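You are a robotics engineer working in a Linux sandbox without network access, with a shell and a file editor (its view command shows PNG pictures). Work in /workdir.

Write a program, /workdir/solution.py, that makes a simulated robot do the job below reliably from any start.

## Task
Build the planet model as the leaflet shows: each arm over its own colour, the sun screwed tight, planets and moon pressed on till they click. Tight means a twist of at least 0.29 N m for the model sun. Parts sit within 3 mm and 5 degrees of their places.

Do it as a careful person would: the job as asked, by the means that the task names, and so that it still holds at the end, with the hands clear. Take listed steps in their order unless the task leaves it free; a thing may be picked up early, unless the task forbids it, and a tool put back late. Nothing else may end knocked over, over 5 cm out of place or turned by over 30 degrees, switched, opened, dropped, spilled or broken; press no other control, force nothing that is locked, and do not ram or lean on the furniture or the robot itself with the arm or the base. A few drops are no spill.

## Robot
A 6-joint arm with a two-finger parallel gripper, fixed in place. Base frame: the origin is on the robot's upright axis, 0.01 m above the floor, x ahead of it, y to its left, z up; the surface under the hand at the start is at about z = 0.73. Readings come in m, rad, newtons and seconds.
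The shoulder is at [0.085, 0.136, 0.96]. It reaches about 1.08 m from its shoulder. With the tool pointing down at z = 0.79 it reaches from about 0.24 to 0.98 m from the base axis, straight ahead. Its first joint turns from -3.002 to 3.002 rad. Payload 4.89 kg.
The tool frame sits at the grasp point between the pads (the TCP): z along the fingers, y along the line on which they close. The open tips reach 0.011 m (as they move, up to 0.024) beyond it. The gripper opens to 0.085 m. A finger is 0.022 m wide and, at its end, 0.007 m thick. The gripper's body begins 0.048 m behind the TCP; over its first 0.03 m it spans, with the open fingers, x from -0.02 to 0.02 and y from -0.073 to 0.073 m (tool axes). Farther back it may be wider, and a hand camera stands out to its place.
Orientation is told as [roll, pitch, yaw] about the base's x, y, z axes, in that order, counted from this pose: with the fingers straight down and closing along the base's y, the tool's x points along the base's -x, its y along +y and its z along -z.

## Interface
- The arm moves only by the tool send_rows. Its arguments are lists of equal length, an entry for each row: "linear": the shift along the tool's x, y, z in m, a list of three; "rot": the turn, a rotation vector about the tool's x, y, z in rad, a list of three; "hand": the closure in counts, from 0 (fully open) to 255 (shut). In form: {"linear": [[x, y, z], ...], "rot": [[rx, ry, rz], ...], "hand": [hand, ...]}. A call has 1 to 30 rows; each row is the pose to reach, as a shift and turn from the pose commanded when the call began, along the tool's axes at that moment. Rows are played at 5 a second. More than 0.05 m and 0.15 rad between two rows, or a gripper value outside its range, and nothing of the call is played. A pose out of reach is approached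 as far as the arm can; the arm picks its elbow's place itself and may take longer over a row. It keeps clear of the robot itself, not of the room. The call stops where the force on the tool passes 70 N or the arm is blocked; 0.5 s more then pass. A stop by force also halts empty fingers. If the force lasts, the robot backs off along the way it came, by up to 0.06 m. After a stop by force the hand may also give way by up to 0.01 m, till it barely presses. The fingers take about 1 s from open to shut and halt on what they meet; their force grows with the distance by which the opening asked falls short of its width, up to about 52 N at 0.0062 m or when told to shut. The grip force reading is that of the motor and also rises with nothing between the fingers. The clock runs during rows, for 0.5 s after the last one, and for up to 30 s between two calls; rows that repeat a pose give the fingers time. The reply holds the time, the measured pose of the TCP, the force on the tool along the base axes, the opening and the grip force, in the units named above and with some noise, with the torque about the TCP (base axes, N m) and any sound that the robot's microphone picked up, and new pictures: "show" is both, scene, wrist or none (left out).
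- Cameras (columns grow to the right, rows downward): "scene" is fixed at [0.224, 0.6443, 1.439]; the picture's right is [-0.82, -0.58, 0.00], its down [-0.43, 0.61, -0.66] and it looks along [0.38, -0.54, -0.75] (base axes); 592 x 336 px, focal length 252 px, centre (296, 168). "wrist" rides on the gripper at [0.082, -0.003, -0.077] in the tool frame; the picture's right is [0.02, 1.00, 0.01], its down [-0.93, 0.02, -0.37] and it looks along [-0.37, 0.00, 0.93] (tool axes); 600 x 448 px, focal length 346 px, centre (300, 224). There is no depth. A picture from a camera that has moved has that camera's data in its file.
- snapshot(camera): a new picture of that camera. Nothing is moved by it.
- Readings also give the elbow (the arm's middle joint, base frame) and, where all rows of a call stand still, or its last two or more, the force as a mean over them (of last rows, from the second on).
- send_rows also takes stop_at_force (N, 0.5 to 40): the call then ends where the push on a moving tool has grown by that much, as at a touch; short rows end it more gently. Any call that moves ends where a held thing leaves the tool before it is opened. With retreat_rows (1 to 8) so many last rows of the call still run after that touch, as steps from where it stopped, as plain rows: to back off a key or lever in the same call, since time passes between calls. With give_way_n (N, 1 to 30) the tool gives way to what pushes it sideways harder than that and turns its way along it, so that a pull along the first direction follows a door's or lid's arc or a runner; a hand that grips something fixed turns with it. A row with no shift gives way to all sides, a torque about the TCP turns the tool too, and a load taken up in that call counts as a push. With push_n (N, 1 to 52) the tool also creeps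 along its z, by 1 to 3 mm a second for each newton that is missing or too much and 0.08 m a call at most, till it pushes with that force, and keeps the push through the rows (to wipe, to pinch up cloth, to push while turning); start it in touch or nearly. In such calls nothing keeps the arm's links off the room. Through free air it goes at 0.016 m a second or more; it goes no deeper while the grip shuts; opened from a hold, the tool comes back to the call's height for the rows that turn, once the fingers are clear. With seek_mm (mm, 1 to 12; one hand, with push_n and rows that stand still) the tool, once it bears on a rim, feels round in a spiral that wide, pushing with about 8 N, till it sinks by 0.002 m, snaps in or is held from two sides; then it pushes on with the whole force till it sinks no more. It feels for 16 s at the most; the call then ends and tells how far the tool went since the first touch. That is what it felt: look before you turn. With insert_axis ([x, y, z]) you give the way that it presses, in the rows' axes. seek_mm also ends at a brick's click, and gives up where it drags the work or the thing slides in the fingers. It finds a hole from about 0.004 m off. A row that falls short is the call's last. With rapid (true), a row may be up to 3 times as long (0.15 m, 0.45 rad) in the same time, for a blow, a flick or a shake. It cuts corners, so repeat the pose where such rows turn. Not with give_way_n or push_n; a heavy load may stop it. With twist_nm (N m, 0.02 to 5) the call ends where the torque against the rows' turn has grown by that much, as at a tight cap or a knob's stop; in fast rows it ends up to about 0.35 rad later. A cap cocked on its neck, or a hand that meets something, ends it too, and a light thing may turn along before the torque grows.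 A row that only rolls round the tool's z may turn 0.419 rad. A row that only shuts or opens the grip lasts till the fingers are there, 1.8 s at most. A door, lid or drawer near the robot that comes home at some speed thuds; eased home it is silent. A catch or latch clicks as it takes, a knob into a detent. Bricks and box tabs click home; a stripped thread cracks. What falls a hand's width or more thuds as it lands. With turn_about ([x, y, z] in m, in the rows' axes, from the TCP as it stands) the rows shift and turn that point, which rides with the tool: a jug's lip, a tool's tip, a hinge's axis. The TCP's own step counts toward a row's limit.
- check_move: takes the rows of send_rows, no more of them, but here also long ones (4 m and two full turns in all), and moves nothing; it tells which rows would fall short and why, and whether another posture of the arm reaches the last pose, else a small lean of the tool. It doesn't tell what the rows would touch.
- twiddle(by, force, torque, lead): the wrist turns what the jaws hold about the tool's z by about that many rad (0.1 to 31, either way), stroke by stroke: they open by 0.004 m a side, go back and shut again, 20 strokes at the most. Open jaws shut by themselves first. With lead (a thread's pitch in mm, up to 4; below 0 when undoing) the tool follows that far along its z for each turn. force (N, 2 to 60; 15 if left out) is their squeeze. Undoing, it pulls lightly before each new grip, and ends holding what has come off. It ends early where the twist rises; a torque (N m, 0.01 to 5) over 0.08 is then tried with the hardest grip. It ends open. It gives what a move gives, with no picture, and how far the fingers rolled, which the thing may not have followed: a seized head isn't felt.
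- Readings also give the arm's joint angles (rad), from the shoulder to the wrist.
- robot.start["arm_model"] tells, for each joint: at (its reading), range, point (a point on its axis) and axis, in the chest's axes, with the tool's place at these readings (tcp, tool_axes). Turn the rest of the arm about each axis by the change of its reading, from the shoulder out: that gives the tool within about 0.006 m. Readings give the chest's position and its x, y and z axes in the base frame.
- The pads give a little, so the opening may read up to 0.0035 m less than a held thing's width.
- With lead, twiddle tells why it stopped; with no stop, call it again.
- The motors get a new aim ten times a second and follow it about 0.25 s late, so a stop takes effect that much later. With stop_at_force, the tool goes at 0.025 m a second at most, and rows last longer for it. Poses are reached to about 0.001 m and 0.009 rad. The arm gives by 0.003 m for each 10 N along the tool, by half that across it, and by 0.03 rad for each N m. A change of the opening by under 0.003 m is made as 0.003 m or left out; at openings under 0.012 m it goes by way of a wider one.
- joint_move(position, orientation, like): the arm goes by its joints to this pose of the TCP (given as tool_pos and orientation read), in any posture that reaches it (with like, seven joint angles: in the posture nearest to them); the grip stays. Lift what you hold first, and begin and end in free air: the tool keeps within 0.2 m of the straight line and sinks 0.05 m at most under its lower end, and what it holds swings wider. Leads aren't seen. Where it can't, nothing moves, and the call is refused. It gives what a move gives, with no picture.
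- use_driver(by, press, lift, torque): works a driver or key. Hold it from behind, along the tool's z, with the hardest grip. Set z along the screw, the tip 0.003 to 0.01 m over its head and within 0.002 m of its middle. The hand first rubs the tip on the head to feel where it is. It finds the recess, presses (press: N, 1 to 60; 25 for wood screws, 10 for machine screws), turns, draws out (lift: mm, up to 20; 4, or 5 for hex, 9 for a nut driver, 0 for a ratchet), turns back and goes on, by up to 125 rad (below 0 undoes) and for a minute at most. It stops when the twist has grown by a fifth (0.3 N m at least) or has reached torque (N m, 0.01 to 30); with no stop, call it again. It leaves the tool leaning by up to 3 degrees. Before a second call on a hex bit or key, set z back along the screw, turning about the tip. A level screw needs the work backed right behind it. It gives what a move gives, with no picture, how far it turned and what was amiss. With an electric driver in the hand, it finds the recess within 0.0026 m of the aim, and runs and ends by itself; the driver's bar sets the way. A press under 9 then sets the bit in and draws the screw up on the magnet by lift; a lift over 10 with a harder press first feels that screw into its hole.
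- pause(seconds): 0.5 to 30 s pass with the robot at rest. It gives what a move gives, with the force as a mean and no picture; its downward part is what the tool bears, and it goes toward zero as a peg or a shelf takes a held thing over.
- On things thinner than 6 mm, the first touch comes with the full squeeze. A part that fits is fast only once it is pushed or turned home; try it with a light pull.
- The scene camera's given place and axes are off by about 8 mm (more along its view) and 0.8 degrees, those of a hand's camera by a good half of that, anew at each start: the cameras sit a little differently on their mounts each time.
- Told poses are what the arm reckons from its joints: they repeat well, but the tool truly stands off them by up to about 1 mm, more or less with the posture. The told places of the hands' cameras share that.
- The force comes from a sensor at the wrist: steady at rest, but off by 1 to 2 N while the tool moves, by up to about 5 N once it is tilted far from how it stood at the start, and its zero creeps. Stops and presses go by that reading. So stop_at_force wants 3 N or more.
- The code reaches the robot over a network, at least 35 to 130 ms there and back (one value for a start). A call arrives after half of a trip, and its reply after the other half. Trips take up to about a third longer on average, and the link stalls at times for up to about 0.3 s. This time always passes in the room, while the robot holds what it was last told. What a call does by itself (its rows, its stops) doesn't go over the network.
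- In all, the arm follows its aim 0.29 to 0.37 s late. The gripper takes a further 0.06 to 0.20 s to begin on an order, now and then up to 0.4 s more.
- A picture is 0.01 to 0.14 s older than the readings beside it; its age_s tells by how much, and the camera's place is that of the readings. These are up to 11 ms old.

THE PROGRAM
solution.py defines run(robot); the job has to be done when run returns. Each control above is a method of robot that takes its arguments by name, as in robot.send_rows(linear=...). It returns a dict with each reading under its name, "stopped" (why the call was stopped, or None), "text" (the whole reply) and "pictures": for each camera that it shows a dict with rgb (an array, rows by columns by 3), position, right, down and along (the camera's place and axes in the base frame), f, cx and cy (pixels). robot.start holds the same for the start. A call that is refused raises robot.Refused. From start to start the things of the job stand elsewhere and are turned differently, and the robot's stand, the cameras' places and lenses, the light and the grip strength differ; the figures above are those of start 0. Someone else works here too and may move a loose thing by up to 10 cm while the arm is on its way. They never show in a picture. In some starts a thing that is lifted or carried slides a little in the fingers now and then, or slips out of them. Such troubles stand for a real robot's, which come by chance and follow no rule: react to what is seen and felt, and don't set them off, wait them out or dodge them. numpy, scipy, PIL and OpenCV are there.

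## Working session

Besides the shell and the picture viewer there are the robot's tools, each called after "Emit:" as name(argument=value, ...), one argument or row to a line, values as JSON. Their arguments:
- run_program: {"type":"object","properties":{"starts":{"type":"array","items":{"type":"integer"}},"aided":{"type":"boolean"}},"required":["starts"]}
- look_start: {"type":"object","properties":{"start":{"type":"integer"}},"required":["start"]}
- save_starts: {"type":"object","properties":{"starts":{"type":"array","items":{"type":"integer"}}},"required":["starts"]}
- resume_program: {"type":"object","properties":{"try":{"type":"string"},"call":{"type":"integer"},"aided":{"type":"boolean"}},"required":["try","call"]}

Start 0 reads:
time: 0.0
tool_pos: [0.549, 0.046, 1.0879]
orientation: [0.001, 0.002, 0.0]
wrist_force: [0.0, 0.0, 0.0]
ft_torque: [0.0, 0.0, 0.0]
grip_width: 0.085
finger_force: 0.1
joint angles: [-0.183, -0.035, 0.0, 1.745, 1.709, 1.571, -0.183]
elbow: [0.0461, 0.0101, 1.3848]
chest position: [0.0, 0.0001, 0.96]
chest axes: [[1.0, 0.0001, 0.0], [-0.0001, 1.0, 0.0], [0.0, 0.0, 1.0]]
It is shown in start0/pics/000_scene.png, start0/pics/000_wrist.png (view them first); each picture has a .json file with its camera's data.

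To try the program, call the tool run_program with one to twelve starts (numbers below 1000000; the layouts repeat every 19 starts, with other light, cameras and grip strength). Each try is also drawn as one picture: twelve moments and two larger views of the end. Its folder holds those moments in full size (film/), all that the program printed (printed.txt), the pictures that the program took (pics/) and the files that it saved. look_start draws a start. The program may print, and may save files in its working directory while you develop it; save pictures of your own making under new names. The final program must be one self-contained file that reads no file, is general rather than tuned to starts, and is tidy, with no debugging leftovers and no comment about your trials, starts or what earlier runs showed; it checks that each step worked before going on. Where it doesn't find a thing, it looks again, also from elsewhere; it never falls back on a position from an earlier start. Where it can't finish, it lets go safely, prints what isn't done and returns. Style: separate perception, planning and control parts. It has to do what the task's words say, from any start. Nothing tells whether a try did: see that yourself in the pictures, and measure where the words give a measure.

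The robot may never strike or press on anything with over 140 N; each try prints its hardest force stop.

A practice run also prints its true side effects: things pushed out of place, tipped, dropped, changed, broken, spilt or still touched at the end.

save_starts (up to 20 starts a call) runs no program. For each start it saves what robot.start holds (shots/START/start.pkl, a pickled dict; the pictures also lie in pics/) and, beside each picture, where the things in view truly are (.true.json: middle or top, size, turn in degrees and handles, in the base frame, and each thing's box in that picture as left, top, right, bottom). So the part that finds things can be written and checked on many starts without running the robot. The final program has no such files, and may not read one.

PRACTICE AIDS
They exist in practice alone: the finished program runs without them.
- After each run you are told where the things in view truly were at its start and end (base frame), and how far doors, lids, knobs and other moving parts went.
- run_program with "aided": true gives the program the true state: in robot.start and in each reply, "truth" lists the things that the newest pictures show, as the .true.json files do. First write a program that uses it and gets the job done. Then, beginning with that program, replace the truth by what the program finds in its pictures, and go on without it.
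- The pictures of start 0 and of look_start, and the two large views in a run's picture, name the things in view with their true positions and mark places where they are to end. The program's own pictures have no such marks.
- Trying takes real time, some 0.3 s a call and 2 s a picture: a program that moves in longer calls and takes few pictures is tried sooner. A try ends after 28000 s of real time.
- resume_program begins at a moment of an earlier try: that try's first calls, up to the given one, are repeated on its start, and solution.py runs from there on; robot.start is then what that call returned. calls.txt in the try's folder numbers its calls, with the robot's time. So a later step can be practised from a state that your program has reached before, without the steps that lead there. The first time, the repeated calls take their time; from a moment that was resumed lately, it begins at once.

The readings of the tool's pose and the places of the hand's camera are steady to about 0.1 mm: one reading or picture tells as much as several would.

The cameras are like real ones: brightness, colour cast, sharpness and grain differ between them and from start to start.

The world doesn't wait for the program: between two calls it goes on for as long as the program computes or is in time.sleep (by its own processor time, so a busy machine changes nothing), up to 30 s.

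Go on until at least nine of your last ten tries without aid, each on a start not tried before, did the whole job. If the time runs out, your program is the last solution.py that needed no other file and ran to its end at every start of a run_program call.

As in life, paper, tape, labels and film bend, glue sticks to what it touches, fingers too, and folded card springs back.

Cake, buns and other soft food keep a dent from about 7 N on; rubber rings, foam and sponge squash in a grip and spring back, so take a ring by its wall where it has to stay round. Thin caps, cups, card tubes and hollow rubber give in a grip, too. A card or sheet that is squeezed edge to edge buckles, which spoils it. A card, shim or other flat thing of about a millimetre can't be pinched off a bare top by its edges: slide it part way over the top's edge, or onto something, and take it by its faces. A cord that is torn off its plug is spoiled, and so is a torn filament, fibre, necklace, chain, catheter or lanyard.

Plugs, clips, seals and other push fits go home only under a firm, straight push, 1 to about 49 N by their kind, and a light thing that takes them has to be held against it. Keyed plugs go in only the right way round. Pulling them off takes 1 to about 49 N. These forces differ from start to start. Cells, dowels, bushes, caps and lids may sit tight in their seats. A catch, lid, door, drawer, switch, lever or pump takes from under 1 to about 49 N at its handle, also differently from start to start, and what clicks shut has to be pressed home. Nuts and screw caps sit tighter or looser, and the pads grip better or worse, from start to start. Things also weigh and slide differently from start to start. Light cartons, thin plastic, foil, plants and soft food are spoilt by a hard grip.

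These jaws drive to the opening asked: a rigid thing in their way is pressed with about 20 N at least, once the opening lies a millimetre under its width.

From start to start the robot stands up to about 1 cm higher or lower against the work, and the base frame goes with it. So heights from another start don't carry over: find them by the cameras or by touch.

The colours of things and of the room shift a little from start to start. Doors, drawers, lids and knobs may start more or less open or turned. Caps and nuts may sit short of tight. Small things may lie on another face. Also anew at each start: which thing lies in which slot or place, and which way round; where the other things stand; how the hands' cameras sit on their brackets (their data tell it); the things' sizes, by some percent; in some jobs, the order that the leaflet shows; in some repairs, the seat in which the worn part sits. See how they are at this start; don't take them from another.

```bash
cd /workdir && ls -laR . | head -50 && cat start0/pics/*.json; nproc; python3 -c "import cv2, scipy, numpy; print(cv2.__version__, scipy.__version__, numpy.__version__)"
```

```text
.:
total 16
drwxr-xr-x  4 agent agent 4096 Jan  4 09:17 .
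drwxr-xr-x 22 root  root  4096 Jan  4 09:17 ..
drwxr-xr-x  2 agent agent 4096 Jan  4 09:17 pics
drwxr-xr-x  3 agent agent 4096 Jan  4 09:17 start0

./pics:
total 8
drwxr-xr-x 2 agent agent 4096 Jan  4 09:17 .
drwxr-xr-x 4 agent agent 4096 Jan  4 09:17 ..

./start0:
total 12
drwxr-xr-x 3 agent agent 4096 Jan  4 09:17 .
drwxr-xr-x 4 agent agent 4096 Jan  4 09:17 ..
drwxr-xr-x 2 agent agent 4096 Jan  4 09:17 pics

./start0/pics:
total 788
drwxr-xr-x 2 agent agent   4096 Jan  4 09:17 .
drwxr-xr-x 3 agent agent   4096 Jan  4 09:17 ..
-rw-r--r-- 1 agent agent    196 Jan  1  1970 000_scene.json
-rw-r--r-- 1 agent agent 375592 Jan  1  1970 000_scene.png
-rw-r--r-- 1 agent agent    198 Jan  1  1970 000_wrist.json
-rw-r--r-- 1 agent agent 410497 Jan  1  1970 000_wrist.png
{"position": [0.224, 0.6443, 1.439], "right": [-0.818, -0.5752, 0.0], "down": [-0.4309, 0.6129, -0.6623], "along": [0.3809, -0.5418, -0.7492], "f": 252.4, "cx": 296.0, "cy": 168.0, "age_s": 0.024}{"position": [0.4666, 0.0421, 1.1659], "right": [-0.0224, 0.9997, -0.0067], "down": [0.9299, 0.0233, 0.3671], "along": [0.3672, 0.002, -0.9302], "f": 345.6, "cx": 300.0, "cy": 224.0, "age_s": 0.038}2
4.12.0 1.16.1 2.3.5
```

View /workdir/start0/pics/000_scene.png

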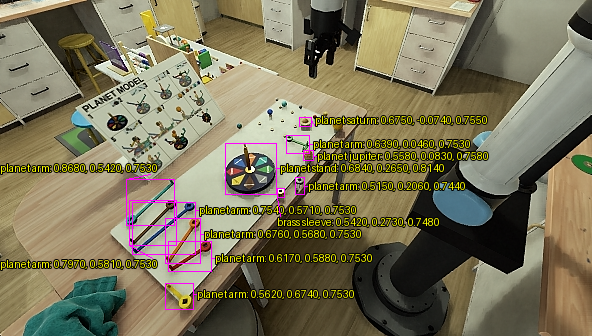

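View /workdir/start0/pics/000_wrist.png

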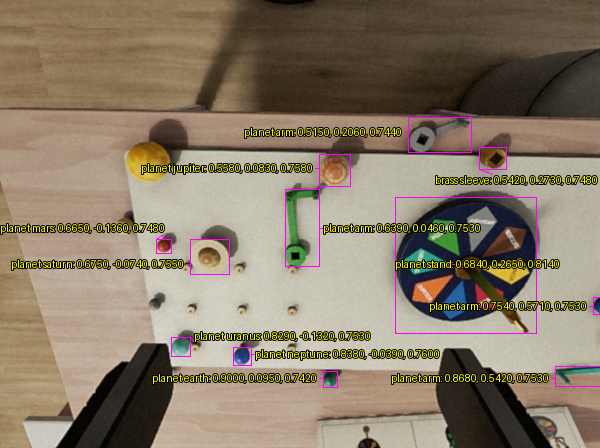

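Emit:
save_starts(
  starts=[0,1,2,3,4,5,6,7,8,9,10,11,12,13,14,15,16,17,18],
)

```text
shots/0: start.pkl, pics/000_scene.true.json, pics/000_wrist.true.json
shots/1: start.pkl, pics/000_scene.true.json, pics/000_wrist.true.json
shots/2: start.pkl, pics/000_scene.true.json, pics/000_wrist.true.json
shots/3: start.pkl, pics/000_scene.true.json, pics/000_wrist.true.json
shots/4: start.pkl, pics/000_scene.true.json, pics/000_wrist.true.json
shots/5: start.pkl, pics/000_scene.true.json, pics/000_wrist.true.json
shots/6: start.pkl, pics/000_scene.true.json, pics/000_wrist.true.json
shots/7: start.pkl, pics/000_scene.true.json, pics/000_wrist.true.json
shots/8: start.pkl, pics/000_scene.true.json, pics/000_wrist.true.json
shots/9: start.pkl, pics/000_scene.true.json, pics/000_wrist.true.json
shots/10: start.pkl, pics/000_scene.true.json, pics/000_wrist.true.json
shots/11: start.pkl, pics/000_scene.true.json, pics/000_wrist.true.json
shots/12: start.pkl, pics/000_scene.true.json, pics/000_wrist.true.json
shots/13: start.pkl, pics/000_scene.true.json, pics/000_wrist.true.json
shots/14: start.pkl, pics/000_scene.true.json, pics/000_wrist.true.json
shots/15: start.pkl, pics/000_scene.true.json, pics/000_wrist.true.json
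shots/16: start.pkl, pics/000_scene.true.json, pics/000_wrist.true.json
shots/17: start.pkl, pics/000_scene.true.json, pics/000_wrist.true.json
shots/18: start.pkl, pics/000_scene.true.json, pics/000_wrist.true.json
```

Emit:
look_start(
  start=0,
)

```text
time: 0.0
tool_pos: [0.549, 0.046, 1.0879]
orientation: [0.001, 0.002, 0.0]
wrist_force: [0.0, 0.0, 0.0]
ft_torque: [0.0, 0.0, 0.0]
grip_width: 0.085
finger_force: 0.1
joint angles: [-0.183, -0.035, 0.0, 1.745, 1.709, 1.571, -0.183]
elbow: [0.0461, 0.0101, 1.3848]
chest position: [0.0, 0.0001, 0.96]
chest axes: [[1.0, 0.0001, 0.0], [-0.0001, 1.0, 0.0], [0.0, 0.0, 1.0]]
pictures: runs/002_start0/pics/000_scene.png, runs/002_start0/pics/000_wrist.png
```

```bash
cd /workdir && ls -R shots/0 runs; cat shots/0/pics/000_scene.true.json; echo; cat shots/0/pics/000_wrist.true.json; python3 -c "
import pickle
d=pickle.load(open('shots/0/start.pkl','rb'))
for k,v in d.items():
    if k=='pictures':
        for c,p in v.items(): print(c,{a:(b if a!='rgb' else b.shape) for a,b in p.items()})
    else: print(k,repr(v))
"
```

```text
runs:
002_start0

runs/002_start0:
pics

runs/002_start0/pics:
000_scene.json
000_scene.png
000_wrist.json
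000_wrist.png

shots/0:
pics
start.pkl

shots/0/pics:
000_scene.json
000_scene.png
000_scene.true.json
000_wrist.json
000_wrist.png
000_wrist.true.json
{"time_s": 0.0, "things": [{"name": "planet stand", "centre": [0.684, 0.265, 0.814], "size": [0.179, 0.179, 0.15], "yaw": -140.0, "tilt": 0, "foot_top_z": [0.739, 0.889], "box": [225, 143, 276, 194]}, {"name": "planet arm", "centre": [0.754, 0.571, 0.753], "size": [0.205, 0.029, 0.028], "yaw": 88.0, "tilt": 0, "foot_top_z": [0.739, 0.767], "box": [132, 202, 195, 254]}, {"name": "planet arm", "centre": [0.868, 0.542, 0.753], "size": [0.185, 0.029, 0.028], "yaw": -83.0, "tilt": 0, "foot_top_z": [0.739, 0.767], "box": [126, 179, 174, 225]}, {"name": "planet arm", "centre": [0.797, 0.581, 0.753], "size": [0.164, 0.029, 0.028], "yaw": 97.0, "tilt": 0, "foot_top_z": [0.739, 0.767], "box": [129, 200, 176, 245]}, {"name": "planet arm", "centre": [0.676, 0.568, 0.753], "size": [0.14, 0.029, 0.028], "yaw": 105.0, "tilt": 0, "foot_top_z": [0.739, 0.767], "box": [165, 218, 200, 263]}, {"name": "planet arm", "centre": [0.617, 0.588, 0.753], "size": [0.119, 0.029, 0.028], "yaw": 74.0, "tilt": 0, "foot_top_z": [0.739, 0.767], "box": [168, 241, 211, 271]}, {"name": "planet arm", "centre": [0.639, 0.046, 0.753], "size": [0.101, 0.053, 0.028], "yaw": -174.0, "tilt": 0, "foot_top_z": [0.739, 0.767], "box": [286, 135, 309, 153]}, {"name": "planet arm", "centre": [0.562, 0.674, 0.753], "size": [0.084, 0.029, 0.028], "yaw": 1.0, "tilt": 0, "foot_top_z": [0.739, 0.767], "box": [165, 283, 193, 309]}, {"name": "planet arm", "centre": [0.515, 0.206, 0.744], "size": [0.068, 0.029, 0.028], "yaw": 113.0, "tilt": 0, "foot_top_z": [0.73, 0.758], "box": [295, 177, 304, 194]}, {"name": "brass sleeve", "centre": [0.542, 0.273, 0.748], "size": [0.023, 0.023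, 0.018], "yaw": -33.0, "tilt": 0, "foot_top_z": [0.739, 0.757], "box": [277, 188, 284, 197]}, {"name": "planet neptune", "centre": [0.838, -0.039, 0.76], "size": [0.024, 0.024, 0.026], "yaw": -90.0, "tilt": 0, "foot_top_z": [0.747, 0.773]}, {"name": "planet uranus", "centre": [0.829, -0.132, 0.753], "size": [0.025, 0.025, 0.027], "yaw": 93.0, "tilt": 0, "foot_top_z": [0.739, 0.766]}, {"name": "planet saturn", "centre": [0.675, -0.074, 0.755], "size": [0.051, 0.051, 0.032], "yaw": 154.0, "tilt": 0, "foot_top_z": [0.739, 0.771], "box": [299, 117, 311, 126]}, {"name": "planet jupiter", "centre": [0.558, 0.083, 0.758], "size": [0.035, 0.035, 0.038], "yaw": -77.0, "tilt": 0, "foot_top_z": [0.739, 0.777], "box": [303, 150, 313, 160]}, {"name": "planet mars", "centre": [0.665, -0.136, 0.748], "size": [0.018, 0.018, 0.019], "yaw": -13.0, "tilt": 0, "foot_top_z": [0.739, 0.758]}, {"name": "planet earth", "centre": [0.9, 0.095, 0.742], "size": [0.021, 0.021, 0.023], "yaw": -103.0, "tilt": 0, "foot_top_z": [0.73, 0.753]}]}
{"time_s": 0.0, "things": [{"name": "planet stand", "centre": [0.684, 0.265, 0.814], "size": [0.179, 0.179, 0.15], "yaw": -140.0, "tilt": 0, "foot_top_z": [0.739, 0.889], "box": [395, 197, 536, 333]}, {"name": "planet arm", "centre": [0.754, 0.571, 0.753], "size": [0.205, 0.029, 0.028], "yaw": 88.0, "tilt": 0, "foot_top_z": [0.739, 0.767], "box": [593, 297, 600, 314]}, {"name": "planet arm", "centre": [0.868, 0.542, 0.753], "size": [0.185, 0.029, 0.028], "yaw": -83.0, "tilt": 0, "foot_top_z": [0.739, 0.767], "box": [555, 366, 600, 386]}, {"name": "planet arm", "centre": [0.797, 0.581, 0.753], "size": [0.164, 0.029, 0.028], "yaw": 97.0, "tilt": 0, "foot_top_z": [0.739, 0.767]}, {"name": "planet arm", "centre": [0.676, 0.568, 0.753], "size": [0.14, 0.029, 0.028],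 "yaw": 105.0, "tilt": 0, "foot_top_z": [0.739, 0.767]}, {"name": "planet arm", "centre": [0.617, 0.588, 0.753], "size": [0.119, 0.029, 0.028], "yaw": 74.0, "tilt": 0, "foot_top_z": [0.739, 0.767]}, {"name": "planet arm", "centre": [0.639, 0.046, 0.753], "size": [0.101, 0.053, 0.028], "yaw": -174.0, "tilt": 0, "foot_top_z": [0.739, 0.767], "box": [285, 189, 319, 266]}, {"name": "planet arm", "centre": [0.562, 0.674, 0.753], "size": [0.084, 0.029, 0.028], "yaw": 1.0, "tilt": 0, "foot_top_z": [0.739, 0.767]}, {"name": "planet arm", "centre": [0.515, 0.206, 0.744], "size": [0.068, 0.029, 0.028], "yaw": 113.0, "tilt": 0, "foot_top_z": [0.73, 0.758], "box": [408, 117, 471, 152]}, {"name": "brass sleeve", "centre": [0.542, 0.273, 0.748], "size": [0.023, 0.023, 0.018], "yaw": -33.0, "tilt": 0, "foot_top_z": [0.739, 0.757], "box": [479, 147, 506, 169]}, {"name": "planet neptune", "centre": [0.838, -0.039, 0.76], "size": [0.024, 0.024, 0.026], "yaw": -90.0, "tilt": 0, "foot_top_z": [0.747, 0.773], "box": [233, 347, 251, 365]}, {"name": "planet uranus", "centre": [0.829, -0.132, 0.753], "size": [0.025, 0.025, 0.027], "yaw": 93.0, "tilt": 0, "foot_top_z": [0.739, 0.766], "box": [171, 337, 190, 356]}, {"name": "planet saturn", "centre": [0.675, -0.074, 0.755], "size": [0.051, 0.051, 0.032], "yaw": 154.0, "tilt": 0, "foot_top_z": [0.739, 0.771], "box": [190, 239, 229, 274]}, {"name": "planet jupiter", "centre": [0.558, 0.083, 0.758], "size": [0.035, 0.035, 0.038], "yaw": -77.0, "tilt": 0, "foot_top_z": [0.739, 0.777], "box": [319, 154, 350, 186]}, {"name": "planet mars", "centre": [0.665, -0.136, 0.748], "size": [0.018, 0.018, 0.019], "yaw": -13.0, "tilt": 0, "foot_top_z": [0.739, 0.758], "box": [156, 239, 171, 253]}, {"name": "planet earth", "centre": [0.9, 0.095, 0.742], "size": [0.021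, 0.021, 0.023], "yaw": -103.0, "tilt": 0, "foot_top_z": [0.73, 0.753], "box": [323, 371, 337, 387]}]}stopped None
text 'time: 0.0\ntool_pos: [0.549, 0.046, 1.0879]\norientation: [0.001, 0.002, 0.0]\nwrist_force: [0.0, 0.0, 0.0]\nft_torque: [0.0, 0.0, 0.0]\ngrip_width: 0.085\nfinger_force: 0.1\njoint angles: [-0.183, -0.035, 0.0, 1.745, 1.709, 1.571, -0.183]\nelbow: [0.0461, 0.0101, 1.3848]\nchest position: [0.0, 0.0001, 0.96]\nchest axes: [[1.0, 0.0001, 0.0], [-0.0001, 1.0, 0.0], [0.0, 0.0, 1.0]]'
time 0.0
tool_pos [0.549, 0.046, 1.0879]
orientation [0.001, 0.002, 0.0]
wrist_force [0.0, 0.0, 0.0]
ft_torque [0.0, 0.0, 0.0]
grip_width 0.085
finger_force 0.1
joint angles [-0.183, -0.035, 0.0, 1.745, 1.709, 1.571, -0.183]
elbow [0.0461, 0.0101, 1.3848]
chest position [0.0, 0.0001, 0.96]
chest axes [[1.0, 0.0001, 0.0], [-0.0001, 1.0, 0.0], [0.0, 0.0, 1.0]]
scene {'position': array([0.224 , 0.6443, 1.439 ]), 'right': array([-0.818 , -0.5752,  0.    ]), 'down': array([-0.4309,  0.6129, -0.6623]), 'along': array([ 0.3809, -0.5418, -0.7492]), 'f': 252.4, 'cx': 296.0, 'cy': 168.0, 'age_s': 0.024, 'rgb': (336, 592, 3)}
wrist {'position': array([0.4666, 0.0421, 1.1659]), 'right': array([-0.0224,  0.9997, -0.0067]), 'down': array([0.9299, 0.0233, 0.3671]), 'along': array([ 0.3672,  0.002 , -0.9302]), 'f': 345.6, 'cx': 300.0, 'cy': 224.0, 'age_s': 0.038, 'rgb': (448, 600, 3)}
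arm_model {'at': [-0.18274, -0.0356, 0.0, 1.74603, 1.70815, 1.5701, -0.18326], 'range': [[-2.96706, 2.96706], [-1.65806, 1.95477], [0.0, 0.0], [0.03491, 2.86234], [-1.15192, 4.76475], [-2.96706, 2.96706], [-3.05433, 3.05433]], 'point': [[0.06, 0.0, 0.0], [0.0851, 0.1357, 0.0], [0.0851, 0.1357, 0.0], [0.0464, 0.0096, 0.4247], [0.4282, -0.0609, 0.3701], [0.4512, 0.064, 0.3701], [0.5493, 0.0459, 0.2699]], 'axis': [[0.0, 0.0, 1.0], [0.1817, 0.9834, 0.0], [0.0, 0.0, 0.0], [0.1817, 0.9834, 0.0], [-0.1817, -0.9834, 0.0], [-0.9834, 0.1817, 0.0024], [-0.0022, 0.0011, -1.0]], 'slides': [False, False, False, False, False, False, False], 'tcp': [0.549, 0.0461, 0.1279], 'tool_axes': [[-1.0, -0.0006, 0.0022], [-0.0006, 1.0, 0.0011], [-0.0022, 0.0011, -1.0]]}
```

```bash
cd /workdir && mkdir -p tmp && python3 -c "
import cv2,numpy as np
for c in ['scene','wrist']:
  for k,rng in enumerate([range(0,9),range(9,18)]):
    ims=[cv2.imread(f'shots/{i}/pics/000_{c}.png') for i in rng]
    cv2.imwrite(f'tmp/m_{c}{k}.png',np.vstack([np.hstack(ims[j*3:j*3+3]) for j in range(3)]))
"
python3 -c "
import json,pickle
for i in range(19):
    d=pickle.load(open(f'shots/{i}/start.pkl','rb'))
    print('==',i,d['tool_pos'],d['pictures']['scene']['position'])
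    seen=set()
    for c in ['scene','wrist']:
        for t in json.load(open(f'shots/{i}/pics/000_{c}.true.json'))['things']:
            k=(t['name'],tuple(t['centre']))
            if k in seen: continue
            seen.add(k)
            if i<6 or 'stand' in t['name']: print(t['name'],t['centre'],t['size'],t['yaw'],t['tilt'],t['foot_top_z'], {a:b for a,b in t.items() if a not in ('name','centre','size','yaw','tilt','foot_top_z','box')})
"
```

```text
== 0 [0.549, 0.046, 1.0879] [0.224  0.6443 1.439 ]
planet stand [0.684, 0.265, 0.814] [0.179, 0.179, 0.15] -140.0 0 [0.739, 0.889] {}
planet arm [0.754, 0.571, 0.753] [0.205, 0.029, 0.028] 88.0 0 [0.739, 0.767] {}
planet arm [0.868, 0.542, 0.753] [0.185, 0.029, 0.028] -83.0 0 [0.739, 0.767] {}
planet arm [0.797, 0.581, 0.753] [0.164, 0.029, 0.028] 97.0 0 [0.739, 0.767] {}
planet arm [0.676, 0.568, 0.753] [0.14, 0.029, 0.028] 105.0 0 [0.739, 0.767] {}
planet arm [0.617, 0.588, 0.753] [0.119, 0.029, 0.028] 74.0 0 [0.739, 0.767] {}
planet arm [0.639, 0.046, 0.753] [0.101, 0.053, 0.028] -174.0 0 [0.739, 0.767] {}
planet arm [0.562, 0.674, 0.753] [0.084, 0.029, 0.028] 1.0 0 [0.739, 0.767] {}
planet arm [0.515, 0.206, 0.744] [0.068, 0.029, 0.028] 113.0 0 [0.73, 0.758] {}
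brass sleeve [0.542, 0.273, 0.748] [0.023, 0.023, 0.018] -33.0 0 [0.739, 0.757] {}
planet neptune [0.838, -0.039, 0.76] [0.024, 0.024, 0.026] -90.0 0 [0.747, 0.773] {}
planet uranus [0.829, -0.132, 0.753] [0.025, 0.025, 0.027] 93.0 0 [0.739, 0.766] {}
planet saturn [0.675, -0.074, 0.755] [0.051, 0.051, 0.032] 154.0 0 [0.739, 0.771] {}
planet jupiter [0.558, 0.083, 0.758] [0.035, 0.035, 0.038] -77.0 0 [0.739, 0.777] {}
planet mars [0.665, -0.136, 0.748] [0.018, 0.018, 0.019] -13.0 0 [0.739, 0.758] {}
planet earth [0.9, 0.095, 0.742] [0.021, 0.021, 0.023] -103.0 0 [0.73, 0.753] {}
== 1 [0.3535, -0.4744, 1.08] [ 0.3983 -0.6455  1.2787]
planet stand [0.639, -0.289, 0.811] [0.171, 0.171, 0.143] 32.0 0 [0.74, 0.883] {}
planet arm [0.981, -0.255, 0.754] [0.195, 0.028, 0.027] 61.0 0 [0.74, 0.767] {}
planet arm [0.905, -0.169, 0.754] [0.176, 0.028, 0.027] 54.0 0 [0.74, 0.767] {}
planet arm [0.945, -0.188, 0.754] [0.156, 0.028, 0.027] 54.0 0 [0.74, 0.767] {}
planet arm [0.811, -0.125, 0.754] [0.133, 0.028, 0.027] -162.0 0 [0.74, 0.767] {}
planet arm [0.859, 0.016, 0.754] [0.113, 0.028, 0.027] 81.0 0 [0.74, 0.767] {}
planet arm [0.413, -0.428, 0.754] [0.096, 0.05, 0.027] -134.0 0 [0.74, 0.767] {}
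planet arm [0.794, -0.079, 0.754] [0.08, 0.028, 0.027] 1.0 0 [0.74, 0.767] {}
planet arm [0.537, -0.387, 0.754] [0.065, 0.028, 0.027] -125.0 0 [0.74, 0.767] {}
brass sleeve [0.824, -0.231, 0.748] [0.022, 0.022, 0.017] -13.0 0 [0.74, 0.757] {}
planet neptune [0.388, -0.691, 0.744] [0.023, 0.023, 0.025] -76.0 0 [0.732, 0.757] {}
planet uranus [0.453, -0.547, 0.753] [0.024, 0.024, 0.026] -29.0 0 [0.74, 0.766] {}
planet saturn [0.339, -0.65, 0.747] [0.048, 0.048, 0.031] 63.0 0 [0.732, 0.762] {}
planet jupiter [0.594, -0.445, 0.758] [0.034, 0.034, 0.036] -24.0 0 [0.74, 0.776] {}
planet mars [0.383, -0.577, 0.749] [0.017, 0.017, 0.018] -33.0 0 [0.74, 0.758] {}
planet earth [0.708, -0.529, 0.751] [0.02, 0.02, 0.022] 0.0 0 [0.74, 0.762] {}
== 2 [0.5375, 0.159, 1.0369] [ 0.2255 -0.4929  1.4484]
planet stand [0.664, 0.255, 0.818] [0.17, 0.17, 0.142] -83.0 0 [0.747, 0.889] {}
planet arm [0.811, 0.525, 0.76] [0.194, 0.028, 0.027] 87.0 0 [0.747, 0.774] {}
planet arm [0.704, 0.539, 0.76] [0.176, 0.028, 0.027] 84.0 0 [0.747, 0.774] {}
planet arm [0.74, 0.535, 0.76] [0.155, 0.028, 0.027] 90.0 0 [0.747, 0.774] {}
planet arm [0.639, 0.527, 0.76] [0.133, 0.028, 0.027] 85.0 0 [0.747, 0.774] {}
planet arm [0.565, 0.593, 0.76] [0.113, 0.028, 0.027] -96.0 0 [0.747, 0.774] {}
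planet arm [0.69, 0.092, 0.76] [0.096, 0.05, 0.027] -109.0 0 [0.747, 0.774] {}
planet arm [0.493, 0.564, 0.759] [0.08, 0.028, 0.027] -4.0 11 [0.738, 0.78] {}
planet arm [0.467, 0.026, 0.752] [0.065, 0.028, 0.027] -124.0 0 [0.738, 0.765] {}
brass sleeve [0.668, 0.365, 0.755] [0.022, 0.022, 0.017] -109.0 0 [0.747, 0.763] {}
planet neptune [0.743, -0.088, 0.759] [0.023, 0.023, 0.025] 178.0 0 [0.747, 0.772] {}
planet uranus [0.583, -0.049, 0.76] [0.024, 0.024, 0.026] -41.0 0 [0.747, 0.773] {}
planet saturn [0.634, -0.22, 0.754] [0.048, 0.048, 0.03] 111.0 0 [0.738, 0.769] {}
planet jupiter [0.476, 0.181, 0.757] [0.034, 0.034, 0.036] 155.0 0 [0.738, 0.775] {}
planet mars [0.538, -0.213, 0.748] [0.017, 0.017, 0.018] -33.0 0 [0.738, 0.757] {}
planet earth [0.839, -0.203, 0.749] [0.02, 0.02, 0.022] -78.0 0 [0.738, 0.76] {}
== 3 [0.499, -0.2467, 0.9975] [0.2253 0.6445 1.4455]
planet stand [0.604, 0.197, 0.82] [0.18, 0.18, 0.151] 144.0 0 [0.745, 0.895] {}
planet arm [0.796, 0.544, 0.759] [0.206, 0.029, 0.028] 97.0 0 [0.745, 0.773] {}
planet arm [0.676, 0.546, 0.759] [0.186, 0.029, 0.028] -83.0 0 [0.745, 0.773] {}
planet arm [0.749, 0.525, 0.759] [0.165, 0.029, 0.028] -71.0 0 [0.745, 0.773] {}
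planet arm [0.624, 0.549, 0.759] [0.141, 0.029, 0.028] -80.0 0 [0.745, 0.773] {}
planet arm [0.581, 0.514, 0.759] [0.119, 0.029, 0.028] 96.0 0 [0.745, 0.773] {}
planet arm [0.581, -0.068, 0.759] [0.102, 0.053, 0.028] 1.0 0 [0.745, 0.773] {}
planet arm [0.475, 0.557, 0.756] [0.084, 0.029, 0.028] 128.0 13 [0.734, 0.777] {}
planet arm [0.735, 0.041, 0.759] [0.069, 0.029, 0.028] -65.0 0 [0.745, 0.773] {}
brass sleeve [0.6, 0.401, 0.753] [0.024, 0.024, 0.018] 113.0 0 [0.745, 0.762] {}
planet neptune [0.886, -0.198, 0.758] [0.024, 0.024, 0.026] -109.0 0 [0.745, 0.771] {}
planet uranus [0.715, -0.218, 0.758] [0.025, 0.025, 0.027] 4.0 0 [0.745, 0.772] {}
planet saturn [0.721, -0.122, 0.761] [0.051, 0.051, 0.032] -157.0 0 [0.745, 0.777] {}
planet jupiter [0.582, 0.048, 0.764] [0.035, 0.035, 0.038] -126.0 0 [0.745, 0.783] {}
planet mars [0.651, -0.125, 0.754] [0.018, 0.018, 0.019] -87.0 0 [0.745, 0.764] {}
planet venus [0.844, -0.056, 0.756] [0.021, 0.021, 0.022] 176.0 0 [0.745, 0.767] {}
== 4 [0.61, 0.09, 1.1026] [0.2273 0.4926 1.2949]
planet stand [0.657, -0.242, 0.824] [0.18, 0.18, 0.151] -148.0 0 [0.748, 0.899] {}
planet arm [0.965, -0.096, 0.762] [0.206, 0.029, 0.028] 47.0 0 [0.748, 0.777] {}
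planet arm [1.049, -0.126, 0.762] [0.186, 0.029, 0.028] 59.0 0 [0.748, 0.777] {}
planet arm [1.011, -0.111, 0.762] [0.165, 0.029, 0.028] 49.0 0 [0.748, 0.777] {}
planet arm [0.937, -0.046, 0.762] [0.141, 0.029, 0.028] 47.0 0 [0.748, 0.777] {}
planet arm [0.902, 0.051, 0.762] [0.12, 0.029, 0.028] 152.0 0 [0.748, 0.777] {}
planet arm [0.502, -0.439, 0.762] [0.102, 0.053, 0.028] -97.0 0 [0.748, 0.777] {}
planet arm [0.837, 0.025, 0.762] [0.084, 0.029, 0.028] -174.0 0 [0.748, 0.777] {}
planet arm [0.483, -0.325, 0.762] [0.069, 0.029, 0.028] -166.0 0 [0.748, 0.777] {}
brass sleeve [0.834, -0.115, 0.757] [0.024, 0.024, 0.018] -43.0 0 [0.748, 0.766] {}
planet uranus [0.36, -0.662, 0.752] [0.025, 0.025, 0.027] 133.0 49 [0.731, 0.773] {}
planet saturn [0.541, -0.587, 0.764] [0.051, 0.051, 0.032] -32.0 0 [0.748, 0.781] {}
planet jupiter [0.629, -0.433, 0.767] [0.036, 0.036, 0.038] 8.0 0 [0.748, 0.786] {}
model moon [0.877, -0.362, 0.756] [0.016, 0.016, 0.016] 26.0 0 [0.748, 0.764] {}
model sun [0.494, -0.63, 0.771] [0.047, 0.047, 0.045] -25.0 0 [0.748, 0.794] {}
== 5 [0.4598, -0.2303, 1.0887] [0.0546 0.6433 1.4571]
planet stand [0.721, 0.19, 0.831] [0.178, 0.178, 0.149] -86.0 0 [0.756, 0.905] {}
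planet arm [0.951, 0.483, 0.768] [0.203, 0.029, 0.028] 16.0 4 [0.748, 0.789] {}
planet arm [0.76, 0.478, 0.771] [0.184, 0.029, 0.028] 92.0 0 [0.756, 0.785] {}
planet arm [0.814, 0.44, 0.771] [0.162, 0.029, 0.028] -91.0 0 [0.756, 0.785] {}
planet arm [0.723, 0.466, 0.771] [0.139, 0.029, 0.028] 86.0 0 [0.756, 0.785] {}
planet arm [0.661, 0.504, 0.771] [0.118, 0.029, 0.028] -121.0 0 [0.756, 0.785] {}
planet arm [0.671, -0.002, 0.771] [0.101, 0.052, 0.028] -78.0 0 [0.756, 0.785] {}
planet arm [0.573, 0.485, 0.77] [0.083, 0.029, 0.028] 62.0 20 [0.746, 0.793] {}
planet arm [0.589, 0.095, 0.771] [0.068, 0.029, 0.028] -50.0 0 [0.756, 0.785] {}
brass sleeve [0.726, 0.335, 0.765] [0.023, 0.023, 0.017] -19.0 0 [0.756, 0.774] {}
planet neptune [0.621, -0.167, 0.769] [0.024, 0.024, 0.026] -8.0 0 [0.756, 0.782] {}
planet uranus [0.82, -0.235, 0.77] [0.025, 0.025, 0.027] 124.0 0 [0.756, 0.783] {}
planet saturn [0.793, -0.132, 0.772] [0.05, 0.05, 0.032] 78.0 0 [0.756, 0.788] {}
planet jupiter [0.602, 0.182, 0.775] [0.035, 0.035, 0.038] 132.0 0 [0.756, 0.794] {}
planet mars [0.737, -0.26, 0.766] [0.018, 0.018, 0.019] -120.0 0 [0.756, 0.775] {}
planet venus [0.65, -0.132, 0.767] [0.021, 0.021, 0.022] -16.0 0 [0.756, 0.778] {}
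== 6 [0.3091, 0.3319, 0.9973] [ 0.2278 -0.643   1.2876]
planet stand [0.452, 0.582, 0.816] [0.181, 0.181, 0.152] 35.0 0 [0.74, 0.891] {}
== 7 [0.3314, 0.3375, 1.0897] [ 0.4039 -0.4917  1.293 ]
planet stand [0.605, 0.225, 0.821] [0.17, 0.17, 0.142] 126.0 0 [0.75, 0.893] {}
== 8 [0.5593, 0.0248, 1.0196] [0.2287 0.6488 1.4595]
planet stand [0.633, 0.088, 0.831] [0.177, 0.177, 0.148] 98.0 0 [0.757, 0.905] {}
== 9 [0.4756, 0.2037, 1.0583] [ 0.228  -0.4946  1.2855]
planet stand [0.669, 0.156, 0.815] [0.176, 0.176, 0.147] -118.0 0 [0.742, 0.889] {}
== 10 [0.4705, -0.2211, 1.0825] [ 0.0509 -0.6424  1.4398]
planet stand [0.593, 0.198, 0.811] [0.172, 0.172, 0.144] 141.0 0 [0.739, 0.883] {}
== 11 [0.3377, 0.3666, 1.0232] [ 0.0551 -0.4937  1.2818]
planet stand [0.667, 0.239, 0.815] [0.179, 0.179, 0.149] -42.0 0 [0.741, 0.89] {}
== 12 [0.4344, 0.3568, 1.0429] [ 0.0482 -0.6423  1.4553]
planet stand [0.744, 0.237, 0.829] [0.176, 0.176, 0.147] -84.0 0 [0.755, 0.902] {}
== 13 [0.4857, -0.4175, 1.0964] [0.2274 0.6454 1.2892]
planet stand [0.661, 0.143, 0.82] [0.174, 0.174, 0.145] 85.0 0 [0.747, 0.893] {}
== 14 [0.0325, -0.4567, 1.0617] [ 0.0546 -0.647   1.4492]
planet stand [0.444, -0.417, 0.825] [0.179, 0.179, 0.15] -164.0 0 [0.75, 0.9] {}
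== 15 [0.4194, -0.1444, 1.016] [0.0526 0.6431 1.444 ]
planet stand [0.614, 0.224, 0.817] [0.175, 0.175, 0.147] 45.0 0 [0.743, 0.89] {}
== 16 [0.3245, 0.4098, 1.0743] [0.4009 0.4952 1.2874]
planet stand [0.678, 0.185, 0.824] [0.181, 0.181, 0.151] 178.0 0 [0.749, 0.9] {}
== 17 [0.338, 0.4868, 1.0881] [ 0.4028 -0.641   1.2964]
planet stand [0.774, 0.202, 0.83] [0.183, 0.183, 0.153] -82.0 0 [0.753, 0.907] {}
== 18 [0.36, 0.2968, 1.0119] [0.4041 0.6472 1.4539]
planet stand [0.701, 0.302, 0.832] [0.183, 0.183, 0.153] 105.0 0 [0.755, 0.908] {}
```

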